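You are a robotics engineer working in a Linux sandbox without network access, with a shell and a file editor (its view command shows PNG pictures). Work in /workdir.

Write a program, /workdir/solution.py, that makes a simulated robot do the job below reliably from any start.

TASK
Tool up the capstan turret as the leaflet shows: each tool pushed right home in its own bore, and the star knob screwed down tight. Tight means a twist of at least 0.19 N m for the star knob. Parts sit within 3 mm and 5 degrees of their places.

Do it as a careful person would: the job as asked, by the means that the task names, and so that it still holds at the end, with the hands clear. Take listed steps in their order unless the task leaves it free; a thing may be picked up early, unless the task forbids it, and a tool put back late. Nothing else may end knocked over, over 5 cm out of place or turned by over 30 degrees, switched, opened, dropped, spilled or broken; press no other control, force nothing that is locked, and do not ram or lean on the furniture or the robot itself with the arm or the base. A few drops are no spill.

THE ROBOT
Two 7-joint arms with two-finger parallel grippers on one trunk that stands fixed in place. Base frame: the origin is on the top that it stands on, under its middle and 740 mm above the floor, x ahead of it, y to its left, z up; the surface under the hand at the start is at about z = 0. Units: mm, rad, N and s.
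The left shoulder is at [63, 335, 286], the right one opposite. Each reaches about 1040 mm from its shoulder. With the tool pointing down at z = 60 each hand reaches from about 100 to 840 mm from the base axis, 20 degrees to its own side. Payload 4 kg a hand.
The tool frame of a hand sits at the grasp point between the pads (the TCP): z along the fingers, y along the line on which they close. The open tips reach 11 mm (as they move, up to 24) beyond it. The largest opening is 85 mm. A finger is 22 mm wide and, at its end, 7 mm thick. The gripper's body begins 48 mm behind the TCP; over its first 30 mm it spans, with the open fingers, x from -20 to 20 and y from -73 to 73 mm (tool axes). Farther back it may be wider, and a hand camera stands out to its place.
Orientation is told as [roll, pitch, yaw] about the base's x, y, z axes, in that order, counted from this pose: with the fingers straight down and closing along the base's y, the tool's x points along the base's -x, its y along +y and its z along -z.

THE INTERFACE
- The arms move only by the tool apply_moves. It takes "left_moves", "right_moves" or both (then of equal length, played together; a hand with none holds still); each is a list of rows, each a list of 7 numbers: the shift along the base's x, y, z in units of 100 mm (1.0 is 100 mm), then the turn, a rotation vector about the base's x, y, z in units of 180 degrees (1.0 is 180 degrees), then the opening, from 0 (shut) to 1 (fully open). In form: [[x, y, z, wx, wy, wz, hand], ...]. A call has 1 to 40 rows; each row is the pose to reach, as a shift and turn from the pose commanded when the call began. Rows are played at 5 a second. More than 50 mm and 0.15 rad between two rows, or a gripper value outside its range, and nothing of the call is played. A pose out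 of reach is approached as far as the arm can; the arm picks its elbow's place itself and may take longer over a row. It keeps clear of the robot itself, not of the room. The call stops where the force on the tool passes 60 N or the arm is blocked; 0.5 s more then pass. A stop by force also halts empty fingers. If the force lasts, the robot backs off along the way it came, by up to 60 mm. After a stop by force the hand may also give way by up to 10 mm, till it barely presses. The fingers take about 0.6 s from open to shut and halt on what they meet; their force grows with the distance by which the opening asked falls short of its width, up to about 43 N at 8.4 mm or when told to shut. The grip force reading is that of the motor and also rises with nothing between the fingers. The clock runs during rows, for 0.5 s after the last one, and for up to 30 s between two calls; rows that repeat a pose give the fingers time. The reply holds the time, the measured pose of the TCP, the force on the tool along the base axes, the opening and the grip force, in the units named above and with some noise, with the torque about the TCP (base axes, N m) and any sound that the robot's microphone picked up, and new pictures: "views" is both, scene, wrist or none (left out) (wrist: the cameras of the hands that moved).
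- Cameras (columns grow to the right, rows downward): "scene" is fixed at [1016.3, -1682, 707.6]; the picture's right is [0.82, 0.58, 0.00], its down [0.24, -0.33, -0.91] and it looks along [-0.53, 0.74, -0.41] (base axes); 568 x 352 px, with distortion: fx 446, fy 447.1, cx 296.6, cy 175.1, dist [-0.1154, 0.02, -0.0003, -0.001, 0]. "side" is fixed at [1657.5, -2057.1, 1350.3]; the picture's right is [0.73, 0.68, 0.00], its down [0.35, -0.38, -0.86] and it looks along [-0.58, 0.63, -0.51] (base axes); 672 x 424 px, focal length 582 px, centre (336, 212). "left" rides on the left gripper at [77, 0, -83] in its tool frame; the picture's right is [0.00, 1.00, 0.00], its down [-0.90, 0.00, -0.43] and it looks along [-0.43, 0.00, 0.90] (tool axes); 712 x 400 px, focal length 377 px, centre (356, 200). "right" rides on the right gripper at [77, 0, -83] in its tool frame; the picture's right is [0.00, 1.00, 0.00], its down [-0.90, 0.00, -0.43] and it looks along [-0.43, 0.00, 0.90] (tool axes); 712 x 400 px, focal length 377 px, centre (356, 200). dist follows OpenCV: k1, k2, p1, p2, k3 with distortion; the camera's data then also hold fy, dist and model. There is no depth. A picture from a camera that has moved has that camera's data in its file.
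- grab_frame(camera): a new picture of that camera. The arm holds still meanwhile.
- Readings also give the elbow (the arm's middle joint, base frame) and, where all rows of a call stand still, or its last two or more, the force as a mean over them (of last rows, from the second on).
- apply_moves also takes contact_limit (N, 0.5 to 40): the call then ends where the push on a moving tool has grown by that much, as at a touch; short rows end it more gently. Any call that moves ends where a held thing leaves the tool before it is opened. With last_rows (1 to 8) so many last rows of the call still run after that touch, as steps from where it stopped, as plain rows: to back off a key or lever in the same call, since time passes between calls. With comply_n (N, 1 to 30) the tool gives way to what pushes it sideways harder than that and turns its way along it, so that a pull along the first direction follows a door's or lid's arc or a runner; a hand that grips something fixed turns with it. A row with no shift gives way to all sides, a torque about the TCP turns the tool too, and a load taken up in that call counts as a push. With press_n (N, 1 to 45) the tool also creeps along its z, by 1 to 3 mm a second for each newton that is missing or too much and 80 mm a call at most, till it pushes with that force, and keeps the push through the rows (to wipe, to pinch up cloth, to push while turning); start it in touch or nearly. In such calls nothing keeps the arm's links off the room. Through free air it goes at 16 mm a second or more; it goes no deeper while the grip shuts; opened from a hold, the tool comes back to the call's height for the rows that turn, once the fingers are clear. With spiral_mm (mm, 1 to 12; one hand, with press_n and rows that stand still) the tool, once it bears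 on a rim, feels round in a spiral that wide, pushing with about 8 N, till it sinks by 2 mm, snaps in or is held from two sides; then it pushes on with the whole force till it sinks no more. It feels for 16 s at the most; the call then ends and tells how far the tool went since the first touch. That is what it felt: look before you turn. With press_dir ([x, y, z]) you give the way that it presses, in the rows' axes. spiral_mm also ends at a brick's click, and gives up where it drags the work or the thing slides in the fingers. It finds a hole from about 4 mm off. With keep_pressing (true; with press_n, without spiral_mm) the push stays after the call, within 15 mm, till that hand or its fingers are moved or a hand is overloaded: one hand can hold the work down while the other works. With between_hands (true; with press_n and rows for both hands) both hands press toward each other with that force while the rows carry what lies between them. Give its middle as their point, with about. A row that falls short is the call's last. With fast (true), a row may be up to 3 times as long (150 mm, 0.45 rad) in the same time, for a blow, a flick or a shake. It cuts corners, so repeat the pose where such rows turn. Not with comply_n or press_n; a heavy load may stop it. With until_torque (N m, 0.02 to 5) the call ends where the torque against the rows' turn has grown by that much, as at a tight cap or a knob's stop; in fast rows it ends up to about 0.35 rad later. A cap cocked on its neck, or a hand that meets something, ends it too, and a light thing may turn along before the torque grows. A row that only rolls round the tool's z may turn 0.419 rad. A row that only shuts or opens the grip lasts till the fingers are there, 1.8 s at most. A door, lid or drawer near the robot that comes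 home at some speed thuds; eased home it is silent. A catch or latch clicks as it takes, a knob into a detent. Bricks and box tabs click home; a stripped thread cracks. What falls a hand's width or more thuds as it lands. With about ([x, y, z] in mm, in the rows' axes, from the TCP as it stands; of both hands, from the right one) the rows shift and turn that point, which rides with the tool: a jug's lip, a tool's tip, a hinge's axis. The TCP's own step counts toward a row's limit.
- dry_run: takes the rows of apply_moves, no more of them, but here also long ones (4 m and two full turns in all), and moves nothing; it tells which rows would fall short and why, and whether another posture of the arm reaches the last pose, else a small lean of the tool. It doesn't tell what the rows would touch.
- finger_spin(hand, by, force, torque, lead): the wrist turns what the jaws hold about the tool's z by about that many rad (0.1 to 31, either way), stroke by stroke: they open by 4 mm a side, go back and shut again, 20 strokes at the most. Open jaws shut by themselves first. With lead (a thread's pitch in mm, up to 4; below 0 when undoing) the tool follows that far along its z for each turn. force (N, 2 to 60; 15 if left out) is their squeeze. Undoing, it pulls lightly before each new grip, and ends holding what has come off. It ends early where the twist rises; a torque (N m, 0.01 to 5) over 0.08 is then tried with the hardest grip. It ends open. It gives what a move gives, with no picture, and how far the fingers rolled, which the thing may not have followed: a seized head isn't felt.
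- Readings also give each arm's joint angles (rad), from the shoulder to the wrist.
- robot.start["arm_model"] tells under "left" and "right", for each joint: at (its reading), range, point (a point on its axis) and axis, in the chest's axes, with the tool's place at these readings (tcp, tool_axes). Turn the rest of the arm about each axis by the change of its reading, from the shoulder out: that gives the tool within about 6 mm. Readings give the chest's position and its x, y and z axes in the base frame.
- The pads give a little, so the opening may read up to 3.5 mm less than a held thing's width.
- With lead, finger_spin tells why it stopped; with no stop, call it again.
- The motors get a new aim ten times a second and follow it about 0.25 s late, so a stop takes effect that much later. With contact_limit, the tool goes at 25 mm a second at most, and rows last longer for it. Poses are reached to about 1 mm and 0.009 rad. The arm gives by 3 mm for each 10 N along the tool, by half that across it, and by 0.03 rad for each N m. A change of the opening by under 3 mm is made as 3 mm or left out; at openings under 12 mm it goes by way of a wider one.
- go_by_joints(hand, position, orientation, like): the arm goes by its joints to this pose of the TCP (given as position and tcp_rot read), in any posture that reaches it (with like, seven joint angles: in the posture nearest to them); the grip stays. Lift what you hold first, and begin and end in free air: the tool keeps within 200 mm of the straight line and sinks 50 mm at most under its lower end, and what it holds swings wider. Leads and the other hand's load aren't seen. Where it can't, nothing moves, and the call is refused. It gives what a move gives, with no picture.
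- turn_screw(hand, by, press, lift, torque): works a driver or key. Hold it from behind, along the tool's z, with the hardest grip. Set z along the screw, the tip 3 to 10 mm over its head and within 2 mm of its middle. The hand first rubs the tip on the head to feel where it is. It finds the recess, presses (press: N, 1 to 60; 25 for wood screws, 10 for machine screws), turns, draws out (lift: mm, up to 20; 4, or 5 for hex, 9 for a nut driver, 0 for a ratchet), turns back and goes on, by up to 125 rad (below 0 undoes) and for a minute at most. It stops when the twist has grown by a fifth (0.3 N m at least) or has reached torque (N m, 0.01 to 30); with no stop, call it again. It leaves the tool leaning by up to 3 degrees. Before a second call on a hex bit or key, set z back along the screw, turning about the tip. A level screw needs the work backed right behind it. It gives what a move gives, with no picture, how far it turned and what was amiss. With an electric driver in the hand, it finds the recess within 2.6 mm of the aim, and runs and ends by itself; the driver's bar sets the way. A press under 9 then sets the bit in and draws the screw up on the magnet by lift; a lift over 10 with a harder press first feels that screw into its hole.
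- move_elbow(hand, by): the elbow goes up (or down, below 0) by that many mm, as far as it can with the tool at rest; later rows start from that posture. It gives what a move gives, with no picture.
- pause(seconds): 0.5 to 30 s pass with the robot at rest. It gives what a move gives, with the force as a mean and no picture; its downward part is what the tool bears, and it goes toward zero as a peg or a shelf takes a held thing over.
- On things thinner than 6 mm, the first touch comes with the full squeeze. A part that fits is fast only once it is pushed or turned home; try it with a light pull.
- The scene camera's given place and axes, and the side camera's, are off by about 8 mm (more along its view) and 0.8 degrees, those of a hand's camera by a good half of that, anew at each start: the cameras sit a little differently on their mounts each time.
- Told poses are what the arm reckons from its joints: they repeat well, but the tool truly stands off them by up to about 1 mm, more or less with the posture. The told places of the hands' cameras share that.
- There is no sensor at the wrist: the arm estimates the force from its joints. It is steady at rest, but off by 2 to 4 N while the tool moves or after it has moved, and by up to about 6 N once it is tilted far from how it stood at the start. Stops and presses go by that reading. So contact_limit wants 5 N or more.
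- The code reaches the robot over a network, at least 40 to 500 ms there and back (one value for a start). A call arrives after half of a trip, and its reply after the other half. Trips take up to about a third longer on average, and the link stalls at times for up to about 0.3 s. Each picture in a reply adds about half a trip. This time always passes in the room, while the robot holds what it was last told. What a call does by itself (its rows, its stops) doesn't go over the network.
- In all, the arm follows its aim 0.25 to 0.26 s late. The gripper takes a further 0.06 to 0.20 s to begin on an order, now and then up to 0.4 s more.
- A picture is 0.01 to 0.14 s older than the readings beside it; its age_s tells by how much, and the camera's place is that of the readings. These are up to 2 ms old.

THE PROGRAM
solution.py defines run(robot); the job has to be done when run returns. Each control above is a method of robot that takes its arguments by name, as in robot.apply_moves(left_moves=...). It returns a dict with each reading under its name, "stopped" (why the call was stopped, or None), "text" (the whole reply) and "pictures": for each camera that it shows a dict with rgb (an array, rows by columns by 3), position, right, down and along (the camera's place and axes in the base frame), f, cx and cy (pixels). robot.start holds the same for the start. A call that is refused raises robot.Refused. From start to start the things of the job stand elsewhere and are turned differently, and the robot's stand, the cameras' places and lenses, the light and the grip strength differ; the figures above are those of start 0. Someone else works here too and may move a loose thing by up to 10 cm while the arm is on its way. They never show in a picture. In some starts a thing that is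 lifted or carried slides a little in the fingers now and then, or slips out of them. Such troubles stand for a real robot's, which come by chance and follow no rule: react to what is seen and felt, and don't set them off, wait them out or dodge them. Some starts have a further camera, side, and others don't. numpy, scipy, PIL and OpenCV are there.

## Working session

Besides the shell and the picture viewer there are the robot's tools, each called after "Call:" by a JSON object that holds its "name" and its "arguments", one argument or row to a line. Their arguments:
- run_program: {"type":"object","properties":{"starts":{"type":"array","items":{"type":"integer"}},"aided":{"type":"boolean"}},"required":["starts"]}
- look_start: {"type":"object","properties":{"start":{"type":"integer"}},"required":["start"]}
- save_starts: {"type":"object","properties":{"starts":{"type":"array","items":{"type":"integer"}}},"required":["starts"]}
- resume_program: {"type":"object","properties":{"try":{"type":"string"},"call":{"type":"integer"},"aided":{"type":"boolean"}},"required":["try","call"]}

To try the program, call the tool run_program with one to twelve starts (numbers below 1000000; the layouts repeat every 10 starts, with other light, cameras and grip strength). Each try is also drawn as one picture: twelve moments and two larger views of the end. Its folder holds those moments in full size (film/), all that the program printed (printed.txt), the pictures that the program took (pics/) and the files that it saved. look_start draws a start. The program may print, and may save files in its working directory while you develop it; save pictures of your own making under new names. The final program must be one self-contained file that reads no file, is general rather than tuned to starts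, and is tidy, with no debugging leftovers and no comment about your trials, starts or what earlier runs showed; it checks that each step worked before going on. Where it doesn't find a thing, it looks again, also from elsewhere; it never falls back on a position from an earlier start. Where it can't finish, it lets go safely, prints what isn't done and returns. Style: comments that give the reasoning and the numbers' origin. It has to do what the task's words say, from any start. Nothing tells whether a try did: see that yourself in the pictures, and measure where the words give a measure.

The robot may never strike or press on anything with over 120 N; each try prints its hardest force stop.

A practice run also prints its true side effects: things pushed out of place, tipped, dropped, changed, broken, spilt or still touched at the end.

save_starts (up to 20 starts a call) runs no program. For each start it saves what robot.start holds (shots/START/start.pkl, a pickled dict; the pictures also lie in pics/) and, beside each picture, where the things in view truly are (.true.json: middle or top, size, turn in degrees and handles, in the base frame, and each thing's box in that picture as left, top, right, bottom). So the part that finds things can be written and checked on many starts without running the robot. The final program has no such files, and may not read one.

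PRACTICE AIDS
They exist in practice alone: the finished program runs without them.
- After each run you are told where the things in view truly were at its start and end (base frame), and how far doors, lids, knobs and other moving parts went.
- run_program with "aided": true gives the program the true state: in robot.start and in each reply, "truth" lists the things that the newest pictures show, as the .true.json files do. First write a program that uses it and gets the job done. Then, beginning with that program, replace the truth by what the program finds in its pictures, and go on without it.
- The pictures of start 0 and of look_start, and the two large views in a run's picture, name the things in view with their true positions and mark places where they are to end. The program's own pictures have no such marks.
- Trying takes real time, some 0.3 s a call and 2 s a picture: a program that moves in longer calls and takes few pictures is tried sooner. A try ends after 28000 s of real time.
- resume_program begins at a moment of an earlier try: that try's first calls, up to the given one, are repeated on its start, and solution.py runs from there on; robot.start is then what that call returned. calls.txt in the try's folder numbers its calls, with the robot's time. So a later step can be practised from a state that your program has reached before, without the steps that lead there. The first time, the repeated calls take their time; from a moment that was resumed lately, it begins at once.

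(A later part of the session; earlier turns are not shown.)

```bash
cd /workdir && cat src/h_plan.py src/i_hands.py
```

```text
# ------------------------------------------------------------------- planning
# A grasp is the frame of the held thing in the hand's tool frame.

HOVER = 85.0  # lifts what is held over the clutter
SLACK = 10.0  # how much wider than a thing the fingers are as they come and go
READY = 20.0  # the shank's end waits this far from the turret, where the camera sees past its edge
FORK = 76.0  # the fingers' opening for hauling the turret
GIVE = 14.0  # how far the arm lags behind its command under the 20 N that this takes

Plan = namedtuple("Plan", "grasp path posture goal")


def width_of(name):
    return STAR_FLATS + 1 if name == KNOB else 2 * TOOLS[name].radius


def working_balls(name):
    """The hand, both shut on this thing and as far open as it gets beside it."""
    shut, wide = hand_balls(width_of(name)), hand_balls(width_of(name) + SLACK)
    return np.vstack([wide, shut[shut[:, 2] > finger_tip(width_of(name)) - 6]])


def leaning(hands):
    return np.arccos(np.clip(-hands[..., 2, 2], -1, 1))


def grasps(name, frame, anyhow=False):
    """Ways to hold a thing that is at this frame, with their costs. The hand may
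    tip about the line on which it closes; the pads hold all the same. anyhow:
    also those that will only do to bring it out of a corner, or to turn it over."""
    pitches = np.arange(-60, 61, 12) if anyhow else np.arange(-48, 49, 8)
    if name in TOOLS:
        # The pads must stay 9 mm clear of the shoulder, for the fingers' links
        # to pass the turret. The camera has to be on the shank's side to watch it.
        places = [s for s in (20, 25, 30) if s <= TOOLS[name].body - 8]
        options, standing = (places, (7, 10, 13, 16), pitches, np.arange(-24, 25, 12), [0]), upset(name, frame)
        if standing:
            options = ([13, 18], (8, 13), (-60, -48, -36), np.arange(0, 360, 15), (0, 180) if anyhow else [0])
        elif anyhow:
            options = ([6, 13, *places], (5, 8, 13), pitches, np.arange(-27, 28, 9), (0, 180))
        s, depth, pitch, roll, yaw = (v.ravel() for v in np.meshgrid(*options))
        base = frame if standing else along(frame[:3, 3], frame[:3, 0])
        base = base @ pose(np.outer(s, X), about(X, np.radians(roll)))
        costs = np.abs(s - 20) / 10 + ((16 - depth) / 7) ** 2 + (roll / 24) ** 2 * (not standing) + yaw / 180
    else:
        options = ((6, 9, 12) if anyhow else (8, 12), pitches, np.arange(0, 360, 30))
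        depth, pitch, yaw = (v.ravel() for v in np.meshgrid(*options))
        upward = about(X, np.pi * upset(name, frame))  # the star is the same either way up
        base = frame @ pose(STAR_MIDDLE * Z, upward @ about(Z, np.radians(yaw)))
        # Across the knob's flats each pad lies on two lobes; across its tips on one.
        costs, yaw = (depth.max() - depth) / 3 + 3 * (yaw % 60 == 0), 0 * yaw
    axes = about(Y, np.radians(pitch)) @ about(Z, np.radians(yaw)) @ FINGERS_DOWN
    tip = finger_tip(width_of(name))
    if anyhow:  # only the pads' lower corners, 11 mm off their middle, need reach so deep
        corners = np.outer(-11 * np.clip(2 * axes[:, 2, 0], -1, 1), X) + tip * Z
        hands = base @ pose(np.outer(-depth, Z), axes) @ pose(-corners)
    else:
        hands = base @ pose(axes=axes) @ pose(np.outer(depth - tip, Z))
    return inverse(hands) @ frame, costs + (pitch / 25) ** 2


def descents(hands):
    """Paths from above down to these poses, along the plane of the pads."""
    across = hands[..., :3, 1]
    up = unit(Z - across * across[..., 2:])
    return np.stack([shifted(hands, up * height) for height in (HOVER, 40, 15, 0)], -3)


def insertions(hands, seats):
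    """Down before the bore, in along it, and up again."""
    back = seats[..., :3, 0] * (SHANK_LENGTH + READY)
    halfway = shifted(hands, back / 2)[..., None, :, :]
    return np.concatenate([descents(shifted(hands, back)), halfway, descents(hands)[..., ::-1, :, :]], -3)


def screwings(hands, _):
    """Down onto the stud, with room for the strokes of the wrist to either side."""
    strokes = hands[..., None, :, :] @ pose(axes=about(Z, np.array([0, -0.5, -1, 0, 0.5, 1])))
    paths = np.concatenate([descents(shifted(hands, (STUD_TOP - HEX_TOP + READY) * Z)), strokes], -3)
    return np.where(leaning(hands)[..., None, None, None] < 0.06, paths, pose(1e4 * Z))


def set_downs(hands, _):
    return np.concatenate([descents(shifted(hands, 10 * Z)), hands[..., None, :, :]], -3)


# Where a held thing may go: its frames there, their costs, and paths(hands, frames).
# Each path begins with a descent; its pose number ENTRY is where the fine work starts.
Goals = namedtuple("Goals", "frames costs paths")
ENTRY = 3


def rolled(name, frames, costs, paths):
    """Goals for a tool at these frames. A round one may have rolled any way; the
    knurler's wheels are best level at once, else it is turned in its bore later."""
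    rolls = np.radians(np.arange(0, 360, 12))
    off = np.abs(wrap(rolls, np.pi)) * (name == KNURLER)
    frames = frames[:, None] @ pose(axes=about(X, rolls))
    return Goals(frames.reshape(-1, 4, 4), np.add.outer(costs, 4 * (off > 0.01) + 3 * off).ravel(), paths)


def bore_goals(turret, name):
    return rolled(name, seat(turret, name)[None], [0], insertions)


def rest_goals(arm, name, spots, costs, solids):
    """Ways to lie at these spots, such that the plainest grasp can take it again."""
    frames = pose(spots[:, None], about(Z, np.arange(12) * np.pi / 6)).reshape(-1, 4, 4)
    held, plain = grasps(name, pose())
    paths = descents(shifted(frames, 8 * Z) @ inverse(held[plain.argmin()]))
    costs = np.repeat(costs, 12) + arm.rate(paths, solids, working_balls(name), 0)[0]
    best = np.argsort(costs)[:min(np.isfinite(costs).sum(), 36)]
    if name == KNOB:
        return Goals(frames[best], costs[best], set_downs)
    return rolled(name, frames[best], costs[best], set_downs)


def righting_goals(spots, costs, here):
    """For a knob that lies on its back: on its edge and leaning toward the hub, it topples the
    right way. Where the hand can't tip so far, the knob is first laid somewhere else as it is."""
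    spins, leans = about(Z, np.arange(12) * np.pi / 6), np.radians([45, 55, 65, 180])
    heights = np.where(leans < 2, STAR_R + 2, KNOB_TOP - STAR_MIDDLE + 3)
    axes = spins[:, None, None] @ about(Y, leans)[:, None] @ about(Z, np.arange(6) * np.pi / 3)
    frames = pose(spots[:, None, None, None] + heights[:, None, None] * Z, axes) @ pose(-STAR_MIDDLE * Z)
    costs = costs[:, None] + 5 * leans + 20 * np.outer(np.linalg.norm(spots - here, axis=1) < 100, leans > 2)
    costs = np.broadcast_to(costs[:, None, :, None], frames.shape[:-2])
    return Goals(frames.reshape(-1, 4, 4), costs.ravel(), set_downs)


def stud_goals(turret):
    spins = np.arange(12) * np.pi / 6
    return Goals(turret @ pose(HEX_TOP * Z, about(Z, spins)), 0 * spins, screwings)


def pair(arm, name, held, costs, goals, solids, per_radian=0.0):
    """The best of these grasps for bringing a thing to one of the goals, as
    the plan at that goal. None if there is none. per_radian: the cost of turning the wrist for it."""
    hands = goals.frames @ inverse(held)[:, None]
    # A rolled hand dips one finger, which is worse than a tipped one.
    rough = costs[:, None] + goals.costs + leaning(hands) ** 2 + (hands[..., 2, 1] / 0.4) ** 2
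    rough[(leaning(hands) > 1.35) | (np.abs(hands[..., 2, 1]) > 0.5)] = np.inf
    order = np.argsort(rough, axis=None)[:min(np.isfinite(rough).sum(), 3000)]
    for first in range(0, len(order), 150):
        i, j = np.unravel_index(order[first:first + 150], rough.shape)
        paths = goals.paths(hands[i, j], goals.frames[j])
        cost, q = arm.rate(paths, solids, working_balls(name), 2)
        k = np.argmin(cost + rough[i, j] + per_radian * np.abs(q - arm.joints)[:, 6])
        if np.isfinite(cost[k]):
            return Plan(held[i[k]], paths[k], q[k], goals.frames[j[k]])
    return None


def plan_pick(arm, name, frame, goals, solids):
    """How to pick a part up so that it can be brought to one of the goals."""
    held, costs = grasps(name, frame, anyhow=goals.paths is set_downs)
    paths = descents(frame @ inverse(held))
    cost, q = arm.rate(paths, solids, working_balls(name), 1.5)
    some = np.argsort(cost + costs)[:min(np.isfinite(cost).sum(), 400)]
    found = pair(arm, name, held[some], (cost + costs)[some], goals, solids)
    if found is None:
        return None
    k = np.abs(held - found.grasp).sum((1, 2)).argmin()
    return Plan(held[k], paths[k], q[k], found.goal)


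def plan_shove(arm, name, start, end, solids, riding):
    """How to take hold of a thing, move it straight to `end` and leave it
    there. The solids in `riding` go along with it."""
    held, costs = grasps(name, start)
    if name == KNOB:  # only its flats pass on a twist
        held, costs = held[costs < 3], costs[costs < 3]
    down, way = descents(start @ inverse(held)), between(start, end, 40, 0.2) @ inverse(held)[:, None]
    paths = np.concatenate([down, way, descents(way[:, -1])[:, -2::-1]], 1)
    cost, q = arm.rate(paths, solids, working_balls(name), 1.5)
    cost[clearance(riding, down, working_balls(name)).min(1) < 3] = np.inf
    k = np.argmin(cost + costs)
    return Plan(held[k], paths[k], q[k], end) if np.isfinite(cost[k]) else None


def plan_haul(arm, turret, shift, solids):
    """How to move the turret with the open fingers as a fork behind a corner of its
    hexagon. The pads alone would slide off it; so far apart, they also keep it from turning."""
    corners = [turret @ pose(axes=about(Z, (k + 0.5) * np.pi / 3)) for k in range(6)]
    corner = max(corners, key=lambda frame: frame[:3, 0] @ shift)
    touch = np.array([(FORK / 2 * np.sin(np.pi / 6) - HEX_FLAT) / np.cos(np.pi / 6), 0, HEX_TOP])
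    pitch, yaw = (v.ravel() for v in np.meshgrid(np.radians(np.arange(8, 49, 4)), (0, np.pi)))
    # The pads' edges, 11 mm off their middle, meet the hexagon's rim 16 mm above their tips.
    edges = pose([-11, 0, finger_tip(FORK) - 16], about(Z, yaw) @ FINGERS_DOWN)
    hands = corner @ pose(touch, about(Y, pitch)) @ edges
    first, last = shifted(hands, -6 * corner[:3, 0]), shifted(hands, shift + GIVE * unit(shift))
    paths = np.concatenate([descents(first), last[:, None], descents(shifted(first, shift))[:, ::-1]], 1)
    cost, q = arm.rate(paths, solids, hand_balls(FORK), 3)
    k = np.argmin(cost + 2 * pitch)
    plan = Plan(inverse(hands[k]) @ turret, paths[k], q[k], shifted(turret, shift))
    return plan if np.isfinite(cost[k]) else None


def accessible(arm, name, turret, solids):
    """Whether the hand gets this part to its place, when tipped 24 degrees at most."""
    goals = bore_goals(turret, name) if name in TOOLS else stud_goals(turret)
    held, costs = grasps(name, seat(turret, name) if name in TOOLS else goals.frames[0])
    return pair(arm, name, held[costs < 1], costs[costs < 1], goals, solids) is not None


# A part may slip from the fingers at any time. The less it falls, the less it bounces and
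# rolls, so it is carried slowly, just over the clutter, and round the turret where that can be.

MARGIN = 12.0  # to all that is passed, for a part may slide by some mm in the fingers


def skim(hands, solids, balls, margin):
    """How far the lowest point must be over the bench for these poses to be clear
    (infinite where no height will do), and the height of the TCP over that point."""
    depths = hands[:, 2, 3] - (place(hands, balls[:, :3])[..., 2] - balls[:, 3]).min(-1)
    lifts = np.full(len(hands), np.inf)
    for lift in np.arange(CLUTTER_TOP + 1, 150, 12):
        rest = np.flatnonzero(np.isinf(lifts))
        if len(rest):
            lifted = shifted(hands[rest], np.outer(lift + depths[rest] - hands[rest, 2, 3], Z))
            lifts[rest[clearance(solids, lifted, balls, margin + 1) > margin]] = lift
    return lifts, depths


def direct_way(arm, start, end, posture):
    """Poses on the straight way, with the hand turning the way round that its joints allow."""
    across = arm.model.forward(np.linspace(arm.joints, posture, 30))[0][:, :2, 1]
    yaw = wrap(np.diff(np.arctan2(across[:, 1], across[:, 0]))).sum()
    shift, tilt = difference(start, pose(end[:3, 3], about(Z, -yaw) @ end[:3, :3]))
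    # Ten more than the way needs leave room for going aside.
    t = np.linspace(0, 1, int(max(np.linalg.norm(shift) / 30, abs(yaw) / 0.25)) + 10)[:, None]
    return pose(start[:3, 3] + t * shift, about(Z, t[:, 0] * yaw) @ turn(t * tilt) @ start[:3, :3])


def plan_carry(arm, plan, solids, balls, peril):
    """Poses from where the hand is to the plan's entry, or None. peril(points)
    tells how bad it is to lose a part there, as mm of further fall."""
    solids, ends = solids + [arm.column], []
    for rising in (descents(arm.aim)[-2::-1], plan.path[ENTRY::-1]):
        clear = np.append(clearance(solids, rising[:-1], balls) > MARGIN, True)
        ends.append(rising[clear.argmax()])
    # Each pose of the direct way may be moved aside; the cheapest chain is found stage by stage.
    steps = np.arange(-180, 181, 30)
    asides, direct = grid(steps, steps, 0), direct_way(arm, *ends, plan.posture)
    hands = shifted(direct[:, None], asides)
    risks = 30 * arm.model.postures(hands)[1].min(-1) + peril(hands[..., :3, 3])
    reached = np.isfinite(risks)
    risks[reached] += skim(hands[reached], solids, balls[::3], MARGIN + 6)[0]
    near = np.abs(asides - asides[:, None]).max(-1) <= 30
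    chain, parents = [len(asides) // 2], []
    totals = np.where(asides.any(1), np.inf, 0)
    for before, now, risk in zip(hands, hands[1:], risks[1:]):
        lengths = np.linalg.norm(now[:, None, :2, 3] - before[:, :2, 3], axis=-1) + 10
        options = np.where(near, totals + lengths * np.minimum(risk, 1e4)[:, None], np.inf)
        parents.append(options.argmin(1))
        totals = options.min(1)
    for parent in parents[::-1]:
        chain.insert(0, parent[chain[0]])
    aside = asides[chain]
    aside[1:-1] = (aside[:-2] + 2 * aside[1:-1] + aside[2:]) / 4  # rounds the corners
    way = through(shifted(direct, aside), 10, 0.1)
    lifts, depths = skim(way, solids, balls, MARGIN)
    if np.isinf(lifts).any():
        return None
    way[:, 2, 3] = maximum_filter1d(lifts + depths, 5)  # up before a thing, down only after it
    return [ends[0], *way, ends[1]] if clearance(solids, way, balls).min() > MARGIN / 2 else None


# ------------------------------------------------------------------- handling

TOUCH = 7.0  # N: a push that stands out from the arm's own error of 2 to 4 N
IN_VIEW = 0.4  # the support of a thing whose edges are where they should be


class Hands:
    """Taking hold of things, carrying them and letting them go."""

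    def __init__(self, robot):
        self.arm, self.other = Arm(robot, "right"), Arm(robot, "left")
        self.scout = Scout(robot, self.arm, self.other)
        self.held = self.grasp = self.look = None
        self.keep_off = []  # places that the turret will need

    def balls(self):
        if not self.held:
            return hand_balls(OPEN)
        return np.vstack([hand_balls(width_of(self.held)), carried(part_balls(self.held), self.grasp)])

    def begin(self, planner):
        """Make a plan and go to its start. The robot may turn down a pose that
        the model allows; that one is barred, and the plan is made again."""
        arm = self.arm
        for _ in range(8):
            plan = planner()
            if plan is None:
                break
            if arm.travel(plan.posture, plan.path[0], self.scout.solids() + [CLUTTER], self.balls()):
                arm.settle(plan.path[0])
                if arm.reaches(plan.path):
                    return plan
            arm.barred.append(plan.path[0])
        return None

    def gripping(self, name):
        """Whether the fingers stand at this part's width; the pads give by up to 3.5 mm."""
        return abs(self.arm.width - width_of(name)) < 5.5

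    def rise(self):
        self.arm.reach(descents(self.arm.aim)[0])

    def close_on(self, name, frame, grasp):
        """From above a part, with open fingers: see that it is still there, and grip it."""
        arm, scout, picture = self.arm, self.scout, self.scout.shoot()
        upright = frame[2, :3] ** 2  # its height is known better than one picture tells it
        found = fit(name, frame, [picture], [*(1.5 - 1.2 * upright), *(0.02 * upright)], (2.5, 1.5, 0.8),
                    scout.past_turret(frame))
        if found.support < IN_VIEW - 0.05 or np.linalg.norm(difference(frame, found.frame)[0]) > 3:
            raise Trouble(f"the {name} is not where it was")
        hand = found.frame @ inverse(grasp)
        arm.grip(width_of(name) + SLACK)
        arm.move(descents(hand)[0])
        if arm.move(hand, 5, contact_limit=TOUCH + 3) and np.linalg.norm(difference(arm.pose, hand)[0]) > 2.5:
            raise Trouble(f"the fingers met something beside the {name}")
        arm.grip(0)
        if not self.gripping(name):
            arm.grip(width_of(name) + SLACK)
            raise Trouble(f"the fingers did not close on the {name} as they should")
        self.held, self.grasp = name, inverse(arm.pose) @ found.frame
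        self.grasp[1, 3] = grasp[1, 3]  # the pads centre it

    def pick(self, name, goals):
        """Grip a loose part so that it can go to one of the goals. False if no grasp allows that."""
        scout, frame = self.scout, self.scout.loose[name]
        plan = self.begin(lambda: plan_pick(self.arm, name, frame, goals, scout.solids([name])))
        if plan is None:
            return False
        self.close_on(name, frame, plan.grasp)
        del scout.loose[name]
        self.look = scout.held_part(name, self.grasp, scout.shoot()).frame
        return True

    def watch(self, picture):
        """Follow the held part if it has slid. One picture is unsure by a mm along
        its line of sight, so only a clear change from the first look counts."""
        found, points = self.scout.held_part(self.held, self.look, picture), part_balls(self.held)[:, :3]
        if not self.gripping(self.held) or found.support < IN_VIEW - 0.05:
            raise Trouble(f"the {self.held} has slipped")
        if np.linalg.norm(place(found.frame, points) - place(self.look, points), axis=1).mean() > 1.5:
            self.grasp, self.look = found.frame @ inverse(self.look) @ self.grasp, found.frame

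    def carry(self, goals):
        """Bring the held part to the entry of one of the goals, and return the plan for that."""
        arm, scout, name = self.arm, self.scout, self.held

        def planner():
            return pair(arm, name, self.grasp[None], np.zeros(1), goals, scout.solids(), 0.2)

        plan = planner()
        way = plan and plan_carry(arm, plan, scout.solids(), self.balls(), scout.peril)
        if not (way and arm.reaches([*way[::len(way) // 30 + 1], *plan.path[ENTRY:]])):
            if plan:  # the arm can't stay low: over everything, then
                self.rise()
                plan, way = self.begin(planner), []
            if plan is None:
                raise Trouble(f"the {name} can't be brought to its place as it is held")
        # The limit lies over what turning the hand adds to the reading, and under what shifts the turret.
        if stopped := arm.move([*way, plan.path[ENTRY]], 10, contact_limit=2 * TOUCH):
            scout.turret_sure &= arm.width < 3
            raise Trouble(f"the {name} did not get to its place ({stopped})")
        return plan

    def let_go(self):
        wide, self.held = max(self.arm.width, width_of(self.held) - 2) + SLACK, None
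        self.arm.grip(wide)
        self.rise()
        self.arm.grip(OPEN)

    def resting_places(self, name, frame, above=3):
        """For a part at this frame, goals a little above free spots; the rest of the way is felt."""
        scout = self.scout
        spots, costs = scout.free_spots(name, frame[:3, 3], [scout.turret[:3, 3], *self.keep_off])
        if not len(spots):
            raise Trouble(f"there is no room to lay the {name} down")
        if name == KNOB and frame[2, 2] < -0.5:
            return righting_goals(spots[:16:2], costs[:16:2], frame[:3, 3])
        return rest_goals(self.arm, name, spots + above * Z, costs, scout.solids([name]))

    def lower(self, height):
        """Go down till the held part is felt to rest, slowly from this height on, and leave it there."""
        arm = self.arm
        if not arm.move(shifted(arm.aim, -max(height - 12, 0) * Z), 5, contact_limit=TOUCH):
            arm.move(shifted(arm.aim, -50 * Z), 1.3, contact_limit=TOUCH - 1)
        if arm.width < 3:
            raise Trouble(f"the {self.held} has slipped")
        self.scout.loose[self.held] = arm.pose @ self.grasp
        self.let_go()

    def lay_down(self, goals):
        self.carry(goals)
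        self.lower(10)

    def move_aside(self, name):
        """Lay a loose part where it is out of the way and easy to take. False if it can't be gripped."""
        goals = self.resting_places(name, self.scout.loose[name])
        if not self.pick(name, goals):
            return False
        self.lay_down(goals)
        return True

    def take_hold(self, name, end, with_turret=False):
        """Grip a part on the turret, to move it to the frame `end`. Returns that frame
        as the arm reckons it in this posture."""
        scout, start = self.scout, self.scout.turret @ self.scout.mounted[name]
        solids = scout.solids([name, TURRET] if with_turret else [name])
        riding = scout.solids([name]) if with_turret else []
        plan = self.begin(lambda: plan_shove(self.arm, name, start, end, solids, riding))
        if plan is None:
            raise Trouble(f"the fingers find no way to the {name}")
        self.close_on(name, start, plan.grasp)
        return self.arm.pose @ self.grasp @ inverse(start) @ end

    def recover(self):
        """After a step that failed: get the hand up, empty and open."""
        arm, name = self.arm, self.held
        arm.aim = arm.pose
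        if name:  # fingers that have lost a thing may have halted half way
            arm.move(arm.aim, rest=3)
        if name and (arm.width < 3 or name in self.scout.mounted):
            self.scout.last_seen[name] = (arm.pose @ self.grasp)[:3, 3]
            self.held = None
            arm.grip(width_of(name) + SLACK)
        if not self.held:
            up = unit(descents(arm.aim)[0, :3, 3] - arm.aim[:3, 3])
            arm.move(shifted(arm.aim, up * np.clip(165 - arm.aim[2, 3], 0, HOVER)))
        else:
            try:
                self.watch(self.scout.shoot())
                self.lay_down(self.resting_places(name, arm.aim @ self.grasp, 8))
            except Trouble:
                if not self.held or arm.width < 3:
                    raise
                self.lower(arm.pose[2, 3] - 45)  # wherever it is: better than to let it fall
        arm.grip(OPEN)
```

```bash
cd /workdir && cat src/j_job.py
```

```text
# -------------------------------------------------------------------- the job

HOME = 1.5  # mm that a part may be seen off its place; 3 are allowed
WHEELS_LEVEL = np.radians(3)  # 5 degrees are allowed
TIGHT = 0.7  # N m: the knob is then at its stop, well over the 0.19 asked; the reading is good to 0.1
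LEFT_OVER = 34.0  # mm that the turret may end from where it stood; 50 are allowed


def attempt(step):
    """Whether a step has worked. A fit to a useless picture may also fail in its arithmetic."""
    try:
        step()
    except (Trouble, np.linalg.LinAlgError) as why:
        print(f"trying again: {why}")
        return False
    return True


class Job(Hands):
    def __init__(self, robot):
        super().__init__(robot)
        self.origin = None  # where the turret stood
        self.done = set()

    def retry(self, step, tries):
        """Run a step till it works. Returns whether it did."""
        for _ in range(tries):
            if attempt(lambda: self.scout.turret_sure or self.scout.refit_turret()) and attempt(step):
                return True
            for _ in range(3):
                if attempt(self.recover):
                    break
        return False

    def prepare(self):
        """Park the left hand, out of the right one's way, and look around."""
        park = pose([450, 450, 330], FINGERS_DOWN)
        q, cost = self.other.model.postures(park)
        self.other.travel(q[cost.argmin()], park, [BENCH, *TRUNK, *self.arm.solids()], hand_balls(OPEN))
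        self.scout.survey()
        self.origin = self.scout.turret[:3, 3]

    # The turret isn't fixed, and may stand so close to the arm's own base that the
    # hand can't get at all its bores. It is then drawn out, and pushed back at the end.

    def sweeps(self, shift, solids):
        """Whether the turret would meet one of the solids if it went so far and a little farther."""
        turret, edge = self.scout.turret, np.vstack([rim(*SLIDE[:3], z, 12)[0] for z in (8, 20)])
        way = between(turret, shifted(turret, shift + 10 * unit(shift)), 10, 1)
        return clearance(solids, way, np.pad(edge, ((0, 0), (0, 1)))).min() < 8

    def room_wanted(self):
        """The least shift of the turret after which the hand gets at all of it, or None."""
        scout, arm = self.scout, self.arm
        fixed = scout.solids([TURRET, *scout.loose])

        def roomy(turret):
            return all(accessible(arm, name, turret, fixed + turret_solids(turret)) for name in [*TOOLS, KNOB])

        if roomy(scout.turret):
            return None
        out = unit((scout.turret[:3, 3] - arm.model.shoulder) * [1, 1, 0])
        for distance in range(20, 161, 20):
            for way in about(Z, np.array([0, -0.4, 0.4])) @ out:
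                shift = way * (distance + 10)  # it comes to stand within 10 mm of the aim
                corners = place(scout.turret, grid(SLIDE[:2], [-SLIDE[2], SLIDE[2]], 0)) + shift
                if (not self.sweeps(shift, fixed[1:]) and scout.bare(corners).any()
                        and roomy(shifted(scout.turret, way * distance))):
                    return shift
        return None

    def make_room(self):
        scout, arm = self.scout, self.arm
        for _ in range(3):
            shift = self.room_wanted()
            if shift is None:
                return
            self.keep_off = [scout.turret[:3, 3] + shift]
            for name in list(scout.loose):
                if self.sweeps(shift, part_solids(name, scout.loose[name])):
                    scout.locate(name)
                    self.move_aside(name)
            plan = self.begin(lambda: plan_haul(arm, scout.turret, shift, scout.solids([TURRET])))
            if plan is None:
                raise Trouble("the fingers find no way behind the turret")
            scout.turret_sure = False
            arm.grip(FORK)
            if arm.move(plan.path[3], 5, contact_limit=TOUCH + 3):
                raise Trouble("the fingers met something behind the turret")
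            arm.move(plan.path[4], 4, contact_limit=40)
            gone = difference(plan.path[3], arm.pose)[0] - 6 * unit(shift)  # the fingers began 6 mm behind it
            scout.turret = shifted(scout.turret, gone * [1, 1, 0])
            arm.move(shifted(arm.aim, -20 * unit(shift)))
            arm.aim = arm.pose
            self.rise()
            arm.grip(OPEN)
            scout.refit_turret()

    def put_back(self):
        """Push the turret back by its own tools. Each is pushed along its bore, so it stays
        home; the two that point most nearly the right way make up any direction."""
        scout, arm = self.scout, self.arm
        for _ in range(4):
            offset = (scout.turret[:3, 3] - self.origin) * [1, 1, 0]
            if np.linalg.norm(offset) < LEFT_OVER + 9 or len(self.done) <= len(TOOLS):
                return
            back = offset - LEFT_OVER * unit(offset)
            axes = {name: seat(scout.turret, name)[:3, 0] for name in TOOLS}
            names = sorted(TOOLS, key=lambda name: -axes[name] @ back)[:2]
            shares = np.linalg.solve(np.transpose([axes[name][:2] for name in names]), back[:2])
            name = names[shares.argmax()]
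            shift = -axes[name] * shares.max()
            self.take_hold(name, shifted(scout.turret @ scout.mounted[name], shift), with_turret=True)
            scout.turret_sure, before = False, arm.pose
            arm.move(shifted(arm.aim, shift + GIVE * unit(shift)), 3, contact_limit=30)
            scout.turret = shifted(scout.turret, difference(before, arm.pose)[0] * [1, 1, 0])
            arm.move(arm.pose)  # takes the load off before the fingers open
            self.let_go()
            scout.refit_turret()

    def fetch(self, name, goals):
        """Grip a part for these goals, by way of a better place if need be.
        False if it turns out to have stayed in its place on the turret."""
        scout = self.scout
        for _ in range(4):
            scout.locate(name)
            if scout.caught(name):
                return False
            if self.pick(name, goals):
                return True
            if not accessible(self.arm, name, scout.turret, scout.solids([name])):
                crowded = goals.frames[0] @ pose(60 * X)
            elif self.move_aside(name):
                continue
            else:
                crowded = scout.loose[name]
            apart = {other: np.linalg.norm((frame - crowded)[:2, 3]) for other, frame in scout.loose.items()
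                     if other != name}
            other = min(apart, key=apart.get, default=None)
            if other is None or apart[other] > 150:
                break
            scout.locate(other)
            self.move_aside(other)
        raise Trouble(f"no grasp brings the {name} to its place")

    def aim_at(self, goal):
        """Look at the held part and the turret in one picture, so that the errors of
        camera and arm drop out. Returns where a goal on the turret is seen."""
        scout, picture = self.scout, self.scout.shoot()
        self.watch(picture)
        found = scout.turret_in(picture, self.held, self.grasp)
        if len(found.matches[0].points) < 45:  # the camera looks past it
            return goal
        if found.support < IN_VIEW:
            scout.turret_sure = False
            raise Trouble("the turret is not where it was")
        return found.frame @ inverse(scout.turret) @ goal

    def gap(self, goal):
        """How far the held tool is, along its axis, from this frame."""
        return (inverse(goal) @ self.arm.pose @ self.grasp)[0, 3]

    def advance(self, goal, gap, step, force):
        """Push the held tool along its bore, to this gap or till the force has grown so much."""
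        self.arm.move(shifted(self.arm.aim, goal[:3, 0] * (gap - self.gap(goal))), step, contact_limit=force)

    def insert(self, name):
        """Bring the held tool before its bore and push it in."""
        arm, goal = self.arm, self.carry(bore_goals(self.scout.turret, name)).goal

        def hand(gap):
            return goal @ pose(gap * X) @ inverse(self.grasp)

        goal = self.aim_at(goal)
        arm.settle(hand(SHANK_LENGTH + 4))
        self.advance(goal, 18, 1.5, TOUCH + 1)
        for width in (2.5, 4):
            if self.gap(goal) > 22:  # on the rim, or wedged at the mouth
                arm.move(arm.aim, rest=2, press_n=10, spiral_mm=width, press_dir=(-goal[:3, 0]).tolist())
        if self.gap(goal) > 22:
            arm.move(hand(SHANK_LENGTH + READY))
            self.scout.turret_sure = False
            raise Trouble(f"the {name} did not find its bore")
        self.scout.mounted[name] = inverse(self.scout.turret) @ goal
        self.push_home(goal)

    def wiggle(self, goal):
        """A shank that is a degree askew wedges. Work it loose as by hand, under a light push and in a
        dying circle about the bore's mouth. It is flat, for the pads yield up and down but not sideways."""
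        left, mouth = np.linspace(1, 0, 24), goal @ pose(-5 * X)
        spins = np.roll(heading(6 * np.pi * left) * left[:, None], 1, axis=1) * [0, 0.06, 0.02]
        way = mouth @ pose(axes=turn(spins)) @ inverse(mouth) @ self.arm.aim
        self.arm.move(way, 7, press_n=10, press_dir=(-goal[:3, 0]).tolist())

    def push_home(self, goal):
        """Push the held tool in till its shoulder bears. The last mm go slowly, for
        a stop comes 0.25 s late and the turret slides at about 16 N."""
        if self.gap(goal) > 4:
            self.advance(goal, 3, 3, TOUCH + 4)
        for _ in range(3):
            self.advance(goal, -4, 0.6, TOUCH + 2)
            if self.gap(goal) < 2.5:
                break
            self.wiggle(goal)
        self.let_go()

    def offsets(self, name):
        """How far a part stands off its place, and how a tool has rolled in its bore."""
        if name == KNOB:
            return self.scout.mounted[name][2, 3] - HEX_TOP, 0
        off = inverse(seat(pose(), name)) @ self.scout.mounted[name]
        return off[0, 3], np.arctan2(off[2, 1], off[1, 1])

    def inspect(self, name):
        """Look at a part on the turret from two sides, and return its offsets."""
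        scout, pictures = self.scout, []
        frame = scout.turret @ scout.mounted[name]
        for _ in range(2):  # the knurler's wheels and the knob's height show best at a slant
            side = frame[:3, 0] * (2 if name in (KNURLER, KNOB) else 0.5)
            pictures.append(scout.view(middle(name, frame), 180, pictures, side, turned=name == KNOB))
        if not scout.align(pictures, IN_VIEW):
            scout.turret_sure = False
            raise Trouble("the turret is not where it was")
        support, scout.mounted[name] = scout.mounted_part(name, pictures)
        if support < IN_VIEW:
            del scout.mounted[name]
            scout.last_seen[name] = frame[:3, 3]
            raise Trouble(f"the {name} is not in its place")
        return self.offsets(name)

    def fit_tool(self, name):
        scout = self.scout
        if name not in scout.mounted and self.fetch(name, bore_goals(scout.turret, name)):
            self.insert(name)
        for _ in range(6):
            gap, roll = self.inspect(name)
            slant = wrap(roll, np.pi) * (name == KNURLER)
            if gap < HOME and abs(slant) < WHEELS_LEVEL:
                self.done.add(name)
                return
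            level = pose(axes=about(X, roll - np.clip(slant, -0.7, 0.7)))
            home = self.take_hold(name, seat(scout.turret, name) @ level)
            self.arm.move(home @ pose(gap * X) @ inverse(self.grasp), 6)
            self.push_home(home)
        raise Trouble(f"the {name} does not go home")

    def fit_tools(self):
        scout, failures = self.scout, dict.fromkeys(TOOLS, 0)
        while todo := [name for name in TOOLS if name not in self.done and failures[name] < 7]:
            # One that was lost goes first, then those next to the turret: they may be in the others' way.
            name = min(todo, key=lambda name: (name not in scout.last_seen, failures[name], np.linalg.norm(
                scout.loose.get(name, pose(1e4 * Z))[:3, 3] - scout.turret[:3, 3])))
            failures[name] += not self.retry(lambda: self.fit_tool(name), 1)

    def set_knob(self):
        """Bring the held knob over the stud and lower it till it is felt to sit there."""
        scout, arm = self.scout, self.arm
        goal = self.carry(stud_goals(scout.turret)).goal

        def hand(height):
            return shifted(goal, (STUD_TOP - HEX_TOP + height) * Z) @ inverse(self.grasp)

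        goal = self.aim_at(goal)
        arm.settle(hand(5))
        arm.move(hand(-4), 1, contact_limit=TOUCH - 1)
        scout.mounted[KNOB] = inverse(scout.turret) @ goal

    def spin(self):
        """Run the held knob down its thread: 5 turns, of which a call makes about 2."""
        arm = self.arm
        for _ in range(4):
            reply = arm.call("finger_spin", hand=arm.side, by=25, force=20, torque=0.3, lead=THREAD_PITCH)
            if "twist" in reply["text"] or arm.width < 3:
                break
        self.let_go()

    def tighten(self):
        """Turn the knob on in small steps. Returns whether the wrist has felt it come tight."""
        arm = self.arm
        knob, rest = arm.aim @ self.grasp, arm.reading("wrist_torque")[2]
        for angle in np.arange(0.01, 0.35, 0.01):
            arm.move(knob @ pose(axes=about(Z, -angle)) @ inverse(self.grasp), rest=1)
            twist = arm.reading("wrist_torque")[2] - rest
            if twist > TIGHT:
                break
        # The arm gives by 0.03 rad for each N m: take that back before the fingers open.
        arm.move(knob @ pose(axes=about(Z, 0.03 * twist - angle)) @ inverse(self.grasp))
        return twist > TIGHT

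    def fit_knob(self):
        scout, arm = self.scout, self.arm
        if KNOB not in scout.mounted and self.fetch(KNOB, stud_goals(scout.turret)):
            self.set_knob()
            self.spin()
        for _ in range(5):
            gap, _ = self.inspect(KNOB)
            self.take_hold(KNOB, scout.turret @ scout.mounted[KNOB] @ pose(axes=about(Z, -0.35)))
            if gap < HOME:
                if self.tighten():
                    self.let_go()
                    self.done.add(KNOB)
                    return
                # It may have dropped past the thread. Lift it, unless the thread holds it, and set it on anew.
                arm.move(shifted(arm.aim, (STUD_TOP - HEX_TOP + 2) * Z), 0.6, contact_limit=TOUCH - 1)
                arm.move(shifted(arm.pose, -6 * Z), 0.6, contact_limit=TOUCH - 1)
            self.spin()
        raise Trouble("the star knob does not come tight")

    def look_over(self):
        """See that all still holds; this also takes the hand well clear."""
        scout = self.scout
        pictures = scout.refit_turret()
        for name in self.done & set(TOOLS):
            support, frame = scout.mounted_part(name, pictures)
            if support < IN_VIEW - 0.1 or (inverse(seat(pose(), name)) @ frame)[0, 3] > HOME + 0.5:
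                self.done.remove(name)
                self.retry(lambda: self.fit_tool(name), 2)
        scout.view(scout.turret[:3, 3] + 70 * Z, 330, turned=True)

    def work(self):
        if self.retry(self.prepare, 2):
            self.retry(self.make_room, 4)
            self.fit_tools()
            self.retry(self.fit_knob, 6)
            self.retry(self.put_back, 3)
            self.retry(self.look_over, 2)


def run(robot):
    job = Job(robot)
    job.work()
    missing = [name for name in [*TOOLS, KNOB] if name not in job.done]
    print("not done: " + ", ".join(missing) if missing else "all six tools are home and the star knob is tight")
```

Call:
{"name": "run_program", "arguments": {
  "starts": [140,141,142,143,144]
}}

```text
start 140: the program ran to its end; ended at 1136 s after 375 calls; force stops 0; side effects: none; picture: runs/023_start140/film.png
truly, at the start (base frame, mm): capstan turret middle [222.0, -639.0, 49.0], turned 81.0 degrees; stock stop middle [416.0, -786.0, 13.0], turned -76.0 degrees; countersink middle [345.0, -641.0, 14.0], turned -60.0 degrees; drill chuck middle [57.0, -878.0, 17.0], turned -89.0 degrees; tap holder middle [207.0, -268.0, 27.0], turned -15.0 degrees; knurling head middle [102.0, -1087.0, 19.0], turned -82.0 degrees; die holder middle [389.0, -444.0, 33.0], turned 93.0 degrees; star knob middle [392.0, -335.0, 25.0], turned 120.0 degrees; brown postal box left front ear middle [358.0, 70.0, 2.0], turned to 0.0 degrees (shut 90.0, open 0.0); turret parts board middle [281.0, -369.0, 8.0], turned 85.0 degrees; brown postal box inner wall middle [402.0, 170.0, 2.0], turned to 0.0 degrees (shut 90.0, open 0.0); brown postal box wall top middle [380.0, 170.0, 2.0], turned to 0.0 degrees (shut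 90.0, open 0.0); brown postal box left side middle [267.0, 69.0, 2.0], turned to 0.0 degrees (shut 90.0, open 0.0); brown postal box front wall middle [358.0, 170.0, 2.0], turned to -0.0 degrees (shut 90.0, open 0.0)
truly, at the end (base frame, mm): capstan turret middle [222.0, -639.0, 49.0], turned 81.0 degrees; stock stop middle [270.0, -706.0, 63.0], turned -39.0 degrees; countersink middle [208.0, -729.0, 63.0], turned -99.0 degrees; drill chuck middle [155.0, -688.0, 63.0], turned -159.0 degrees; tap holder middle [161.0, -618.0, 63.0], turned 141.0 degrees; knurling head middle [227.0, -605.0, 63.0], turned 81.0 degrees; die holder middle [268.0, -645.0, 64.0], turned 21.0 degrees; star knob middle [218.0, -664.0, 101.0], turned -21.0 degrees; turret leaflet middle [-66.0, -661.0, 133.0], turned 94.0 degrees; vee block middle [360.0, 390.0, 13.0], turned 96.0 degrees; turret parts board middle [281.0, -369.0, 8.0], turned 85.0 degrees; setting block middle [260.0, 400.0, 10.0], turned 85.0 degrees; brown postal box right front ear middle [358.0, 270.0, 2.0], turned to 0.0 degrees (shut 90.0, open 0.0); brown postal box right side middle [267.0, 271.0, 2.0], turned to 0.0 degrees (shut 90.0, open 0.0); brown postal box inner wall middle [402.0, 170.0, 2.0], turned to 0.0 degrees (shut 90.0, open 0.0); slip gauge case middle [160.0, 395.0, 11.0], turned 93.0 degrees
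truly, parts that move: brown postal box left front ear turns from 90 (shut) to 0 (open) degrees: 0 at the start, 0 to 0 on the way, 0 at the end; brown postal box inner wall turns from 90 (shut) to 0 (open) degrees: 0 at the start, 0 to 0 on the way, 0 at the end; brown postal box wall top turns from 90 (shut) to 0 (open) degrees: 0 at the start, 0 to 0 on the way, 0 at the end; brown postal box left side turns from 90 (shut) to 0 (open) degrees: 0 at the start, 0 to 0 on the way, 0 at the end; brown postal box front wall turns from 90 (shut) to 0 (open) degrees: -0 at the start, -0 to -0 on the way, -0 at the end; brown postal box right front ear turns from 90 (shut) to 0 (open) degrees: 0 at the start, 0 to 0 on the way, 0 at the end; brown postal box right side turns from 90 (shut) to 0 (open) degrees: 0 at the start, 0 to 0 on the way, 0 at the end; brown postal box left back ear turns from 90 (shut) to 0 (open) degrees: 0 at the start, 0 to 0 on the way, 0 at the end
trying again: the star knob did not get to its place (stopped in row 5 (right hand): the force on the tool changed by as much as was asked; the commanded pose now lies on the row's line, as far along as the tool got)
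all six tools are home and the star knob is tight

start 141: the program ran to its end; ended at 976 s after 342 calls; force stops 0; side effects: none; picture: runs/023_start141/film.png
truly, at the start (base frame, mm): capstan turret middle [221.0, -685.0, 49.0], turned 97.0 degrees; stock stop middle [155.0, -1068.0, 25.0], turned -137.0 degrees; countersink middle [179.0, -362.0, 26.0], turned 23.0 degrees; drill chuck middle [384.0, -746.0, 17.0], turned -60.0 degrees; tap holder middle [430.0, -307.0, 15.0], turned 131.0 degrees; knurling head middle [363.0, -1003.0, 31.0], turned -134.0 degrees; die holder middle [414.0, -484.0, 33.0], turned 29.0 degrees; star knob middle [320.0, -392.0, 25.0], turned 31.0 degrees; turret parts board middle [279.0, -396.0, 8.0], turned 97.0 degrees; brown postal box left front ear middle [358.0, 70.0, 2.0], turned to 0.0 degrees (shut 90.0, open 0.0); brown postal box left side middle [267.0, 69.0, 2.0], turned to 0.0 degrees (shut 90.0, open 0.0); brown postal box inner wall middle [402.0, 170.0, 2.0], turned to 0.0 degrees (shut 90.0, open 0.0); brown postal box wall top middle [380.0, 170.0, 2.0], turned to 0.0 degrees (shut 90.0, open 0.0)
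truly, at the end (base frame, mm): capstan turret middle [220.0, -685.0, 49.0], turned 97.0 degrees; stock stop middle [285.0, -737.0, 64.0], turned -23.0 degrees; countersink middle [231.0, -775.0, 63.0], turned -83.0 degrees; drill chuck middle [169.0, -750.0, 63.0], turned -143.0 degrees; tap holder middle [156.0, -681.0, 63.0], turned 157.0 degrees; knurling head middle [216.0, -651.0, 63.0], turned 97.0 degrees; die holder middle [266.0, -678.0, 64.0], turned 37.0 degrees; star knob middle [223.0, -710.0, 101.0], turned -95.0 degrees; vee block middle [360.0, 390.0, 13.0], turned 96.0 degrees; turret parts board middle [262.0, -989.0, 8.0], turned 81.0 degrees; setting block middle [260.0, 400.0, 10.0], turned 85.0 degrees; brown postal box right front ear middle [358.0, 270.0, 2.0], turned to 0.0 degrees (shut 90.0, open 0.0); brown postal box right side middle [267.0, 271.0, 2.0], turned to 0.0 degrees (shut 90.0, open 0.0); brown postal box inner wall middle [402.0, 170.0, 2.0], turned to 0.0 degrees (shut 90.0, open 0.0); slip gauge case middle [160.0, 395.0, 11.0], turned 93.0 degrees; brown postal box wall top middle [380.0, 170.0, 2.0], turned to 0.0 degrees (shut 90.0, open 0.0)
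truly, parts that move: brown postal box left front ear turns from 90 (shut) to 0 (open) degrees: 0 at the start, 0 to 0 on the way, 0 at the end; brown postal box left side turns from 90 (shut) to 0 (open) degrees: 0 at the start, 0 to 0 on the way, 0 at the end; brown postal box inner wall turns from 90 (shut) to 0 (open) degrees: 0 at the start, 0 to 0 on the way, 0 at the end; brown postal box wall top turns from 90 (shut) to 0 (open) degrees: 0 at the start, 0 to 0 on the way, 0 at the end; brown postal box front wall turns from 90 (shut) to 0 (open) degrees: -0 at the start, -0 to -0 on the way, -0 at the end; brown postal box right front ear turns from 90 (shut) to 0 (open) degrees: 0 at the start, 0 to 0 on the way, 0 at the end; brown postal box right side turns from 90 (shut) to 0 (open) degrees: 0 at the start, 0 to 0 on the way, 0 at the end; brown postal box left back ear turns from 90 (shut) to 0 (open) degrees: 0 at the start, 0 to 0 on the way, 0 at the end
all six tools are home and the star knob is tight

start 142: the program ran to its end; ended at 1016 s after 387 calls; force stops 0; side effects: none; picture: runs/023_start142/film.png
truly, at the start (base frame, mm): capstan turret middle [221.0, -658.0, 49.0], turned 97.0 degrees; stock stop middle [157.0, -1085.0, 17.0], turned -104.0 degrees; countersink middle [359.0, -631.0, 14.0], turned 152.0 degrees; drill chuck middle [306.0, -897.0, 29.0], turned 39.0 degrees; tap holder middle [283.0, -429.0, 27.0], turned -11.0 degrees; knurling head middle [387.0, -1016.0, 31.0], turned -36.0 degrees; die holder middle [344.0, -221.0, 21.0], turned 166.0 degrees; star knob middle [427.0, -378.0, 14.0], turned 172.0 degrees; turret parts board middle [273.0, -364.0, 8.0], turned 83.0 degrees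; brown postal box left front ear middle [358.0, 70.0, 2.0], turned to 0.0 degrees (shut 90.0, open 0.0); brown postal box inner wall middle [402.0, 170.0, 2.0], turned to 0.0 degrees (shut 90.0, open 0.0); brown postal box left side middle [267.0, 69.0, 2.0], turned to 0.0 degrees (shut 90.0, open 0.0); brown postal box wall top middle [380.0, 170.0, 2.0], turned to 0.0 degrees (shut 90.0, open 0.0); brown postal box front wall middle [358.0, 170.0, 2.0], turned to -0.0 degrees (shut 90.0, open 0.0)
truly, at the end (base frame, mm): capstan turret middle [221.0, -658.0, 49.0], turned 97.0 degrees; stock stop middle [285.0, -709.0, 63.0], turned -23.0 degrees; countersink middle [231.0, -748.0, 63.0], turned -83.0 degrees; drill chuck middle [169.0, -723.0, 63.0], turned -143.0 degrees; tap holder middle [156.0, -654.0, 63.0], turned 157.0 degrees; knurling head middle [216.0, -624.0, 63.0], turned 97.0 degrees; die holder middle [266.0, -651.0, 64.0], turned 37.0 degrees; star knob middle [223.0, -683.0, 101.0], turned 55.0 degrees; turret leaflet middle [-81.0, -661.0, 133.0], turned 85.0 degrees; turret parts board middle [258.0, -984.0, 8.0], turned 70.0 degrees; vee block middle [360.0, 390.0, 13.0], turned 96.0 degrees; setting block middle [260.0, 400.0, 10.0], turned 85.0 degrees; brown postal box right front ear middle [358.0, 270.0, 2.0], turned to 0.0 degrees (shut 90.0, open 0.0); brown postal box right side middle [267.0, 271.0, 2.0], turned to 0.0 degrees (shut 90.0, open 0.0); slip gauge case middle [160.0, 395.0, 11.0], turned 93.0 degrees; brown postal box inner wall middle [402.0, 170.0, 2.0], turned to 0.0 degrees (shut 90.0, open 0.0)
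truly, parts that move: brown postal box left front ear turns from 90 (shut) to 0 (open) degrees: 0 at the start, 0 to 0 on the way, 0 at the end; brown postal box inner wall turns from 90 (shut) to 0 (open) degrees: 0 at the start, 0 to 0 on the way, 0 at the end; brown postal box left side turns from 90 (shut) to 0 (open) degrees: 0 at the start, 0 to 0 on the way, 0 at the end; brown postal box wall top turns from 90 (shut) to 0 (open) degrees: 0 at the start, 0 to 0 on the way, 0 at the end; brown postal box front wall turns from 90 (shut) to 0 (open) degrees: -0 at the start, -0 to -0 on the way, -0 at the end; brown postal box right front ear turns from 90 (shut) to 0 (open) degrees: 0 at the start, 0 to 0 on the way, 0 at the end; brown postal box right side turns from 90 (shut) to 0 (open) degrees: 0 at the start, 0 to 0 on the way, 0 at the end; brown postal box left back ear turns from 90 (shut) to 0 (open) degrees: 0 at the start, 0 to 0 on the way, 0 at the end
trying again: the fingers did not close on the countersink as they should
trying again: the knurling head can't be brought to its place as it is held
trying again: the stock stop did not get to its place (stopped in row 9 (right hand): the held thing left the tool; the commanded pose is now the measured one)
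all six tools are home and the star knob is tight

start 143: the program ran to its end; ended at 1347 s after 481 calls; force stops 0; side effects: none; picture: runs/023_start143/film.png
truly, at the start (base frame, mm): capstan turret middle [200.0, -330.0, 49.0], turned 91.0 degrees; stock stop middle [286.0, -570.0, 25.0], turned -17.0 degrees; countersink middle [314.0, 126.0, 16.0], turned 62.0 degrees; drill chuck middle [276.0, -696.0, 29.0], turned -52.0 degrees; tap holder middle [45.0, 141.0, 15.0], turned -122.0 degrees; knurling head middle [323.0, -297.0, 19.0], turned -128.0 degrees; die holder middle [386.0, -23.0, 33.0], turned -157.0 degrees; star knob middle [297.0, 4.0, 25.0], turned 26.0 degrees; turret parts board middle [217.0, -637.0, 8.0], turned 87.0 degrees; turret parts board middle [237.0, -8.0, 8.0], turned 93.0 degrees
truly, at the end (base frame, mm): capstan turret middle [240.0, -333.0, 49.0], turned 90.0 degrees; stock stop middle [298.0, -392.0, 64.0], turned -30.0 degrees; countersink middle [239.0, -423.0, 64.0], turned -90.0 degrees; drill chuck middle [181.0, -392.0, 63.0], turned -150.0 degrees; tap holder middle [176.0, -321.0, 63.0], turned 150.0 degrees; knurling head middle [240.0, -299.0, 63.0], turned 90.0 degrees; die holder middle [286.0, -332.0, 64.0], turned 30.0 degrees; star knob middle [240.0, -358.0, 101.0], turned -102.0 degrees; turret parts board middle [217.0, -637.0, 8.0], turned 87.0 degrees; brown postal box inner wall middle [352.0, 520.0, 2.0], turned to 0.0 degrees (shut 90.0, open 0.0); brown postal box wall top middle [330.0, 520.0, 2.0], turned to 0.0 degrees (shut 90.0, open 0.0); brown postal box left front ear middle [308.0, 420.0, 2.0], turned to 0.0 degrees (shut 90.0, open 0.0); brown postal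 box front wall middle [308.0, 520.0, 2.0], turned to -0.0 degrees (shut 90.0, open 0.0); brown postal box right front ear middle [309.0, 620.0, 2.0], turned to 0.0 degrees (shut 90.0, open 0.0); brown postal box left side middle [217.0, 419.0, 2.0], turned to 0.0 degrees (shut 90.0, open 0.0); brown postal box middle [217.0, 520.0, 2.0], turned 90.0 degrees
truly, parts that move: brown postal box left front ear turns from 90 (shut) to 0 (open) degrees: 0 at the start, 0 to 0 on the way, 0 at the end; brown postal box inner wall turns from 90 (shut) to 0 (open) degrees: 0 at the start, 0 to 0 on the way, 0 at the end; brown postal box wall top turns from 90 (shut) to 0 (open) degrees: 0 at the start, 0 to 0 on the way, 0 at the end; brown postal box front wall turns from 90 (shut) to 0 (open) degrees: -0 at the start, -0 to -0 on the way, -0 at the end; brown postal box right front ear turns from 90 (shut) to 0 (open) degrees: 0 at the start, 0 to 0 on the way, 0 at the end; brown postal box left side turns from 90 (shut) to 0 (open) degrees: 0 at the start, 0 to 0 on the way, 0 at the end; brown postal box right side turns from 90 (shut) to 0 (open) degrees: 0 at the start, 0 to 0 on the way, 0 at the end; brown postal box left back ear turns from 90 (shut) to 0 (open) degrees: 0 at the start, 0 to 0 on the way, 0 at the end
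trying again: the knurling head is not where it was
trying again: the countersink did not get to its place (stopped in row 4 (right hand): the held thing left the tool; the commanded pose is now the measured one)
all six tools are home and the star knob is tight

start 144: the program ran to its end; ended at 931 s after 338 calls; force stops 0; side effects: none; picture: runs/023_start144/film.png
truly, at the start (base frame, mm): capstan turret middle [246.0, -636.0, 49.0], turned 86.0 degrees; stock stop middle [114.0, -765.0, 13.0], turned 121.0 degrees; countersink middle [365.0, -664.0, 14.0], turned -77.0 degrees; drill chuck middle [432.0, -842.0, 17.0], turned -95.0 degrees; tap holder middle [120.0, -587.0, 15.0], turned 46.0 degrees; knurling head middle [411.0, -750.0, 19.0], turned -6.0 degrees; die holder middle [236.0, -438.0, 33.0], turned -121.0 degrees; star knob middle [386.0, -297.0, 25.0], turned 97.0 degrees; turret leaflet middle [-72.0, -632.0, 133.0], turned 83.0 degrees; turret parts board middle [285.0, -970.0, 8.0], turned 100.0 degrees; brown postal box left front ear middle [358.0, 70.0, 2.0], turned to 0.0 degrees (shut 90.0, open 0.0)
truly, at the end (base frame, mm): capstan turret middle [246.0, -636.0, 49.0], turned 86.0 degrees; stock stop middle [300.0, -698.0, 63.0], turned -34.0 degrees; countersink middle [240.0, -726.0, 63.0], turned -94.0 degrees; drill chuck middle [184.0, -691.0, 64.0], turned -154.0 degrees; tap holder middle [183.0, -620.0, 63.0], turned 146.0 degrees; knurling head middle [248.0, -601.0, 63.0], turned 86.0 degrees; die holder middle [292.0, -637.0, 64.0], turned 26.0 degrees; star knob middle [244.0, -661.0, 101.0], turned -45.0 degrees; turret leaflet middle [-72.0, -632.0, 133.0], turned 83.0 degrees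; turret parts board middle [277.0, -378.0, 8.0], turned 87.0 degrees; brown postal box right front ear middle [358.0, 270.0, 2.0], turned to 0.0 degrees (shut 90.0, open 0.0); brown postal box inner wall middle [402.0, 170.0, 2.0], turned to 0.0 degrees (shut 90.0, open 0.0); brown postal box wall top middle [380.0, 170.0, 2.0], turned to 0.0 degrees (shut 90.0, open 0.0); brown postal box front wall middle [357.0, 170.0, 2.0], turned to -0.0 degrees (shut 90.0, open 0.0)
truly, parts that move: brown postal box left front ear turns from 90 (shut) to 0 (open) degrees: 0 at the start, 0 to 0 on the way, 0 at the end; brown postal box inner wall turns from 90 (shut) to 0 (open) degrees: 0 at the start, 0 to 0 on the way, 0 at the end; brown postal box wall top turns from 90 (shut) to 0 (open) degrees: 0 at the start, 0 to 0 on the way, 0 at the end; brown postal box front wall turns from 90 (shut) to 0 (open) degrees: -0 at the start, -0 to -0 on the way, -0 at the end; brown postal box right front ear turns from 90 (shut) to 0 (open) degrees: 0 at the start, 0 to 0 on the way, 0 at the end; brown postal box right side turns from 90 (shut) to 0 (open) degrees: 0 at the start, 0 to 0 on the way, 0 at the end; brown postal box left side turns from 90 (shut) to 0 (open) degrees: 0 at the start, 0 to 0 on the way, 0 at the end; brown postal box left lid wing turns from 90 (shut) to 0 (open) degrees: 0 at the start, 0 to 0 on the way, 0 at the end
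trying again: the fingers did not close on the tap holder as they should
all six tools are home and the star knob is tight
```

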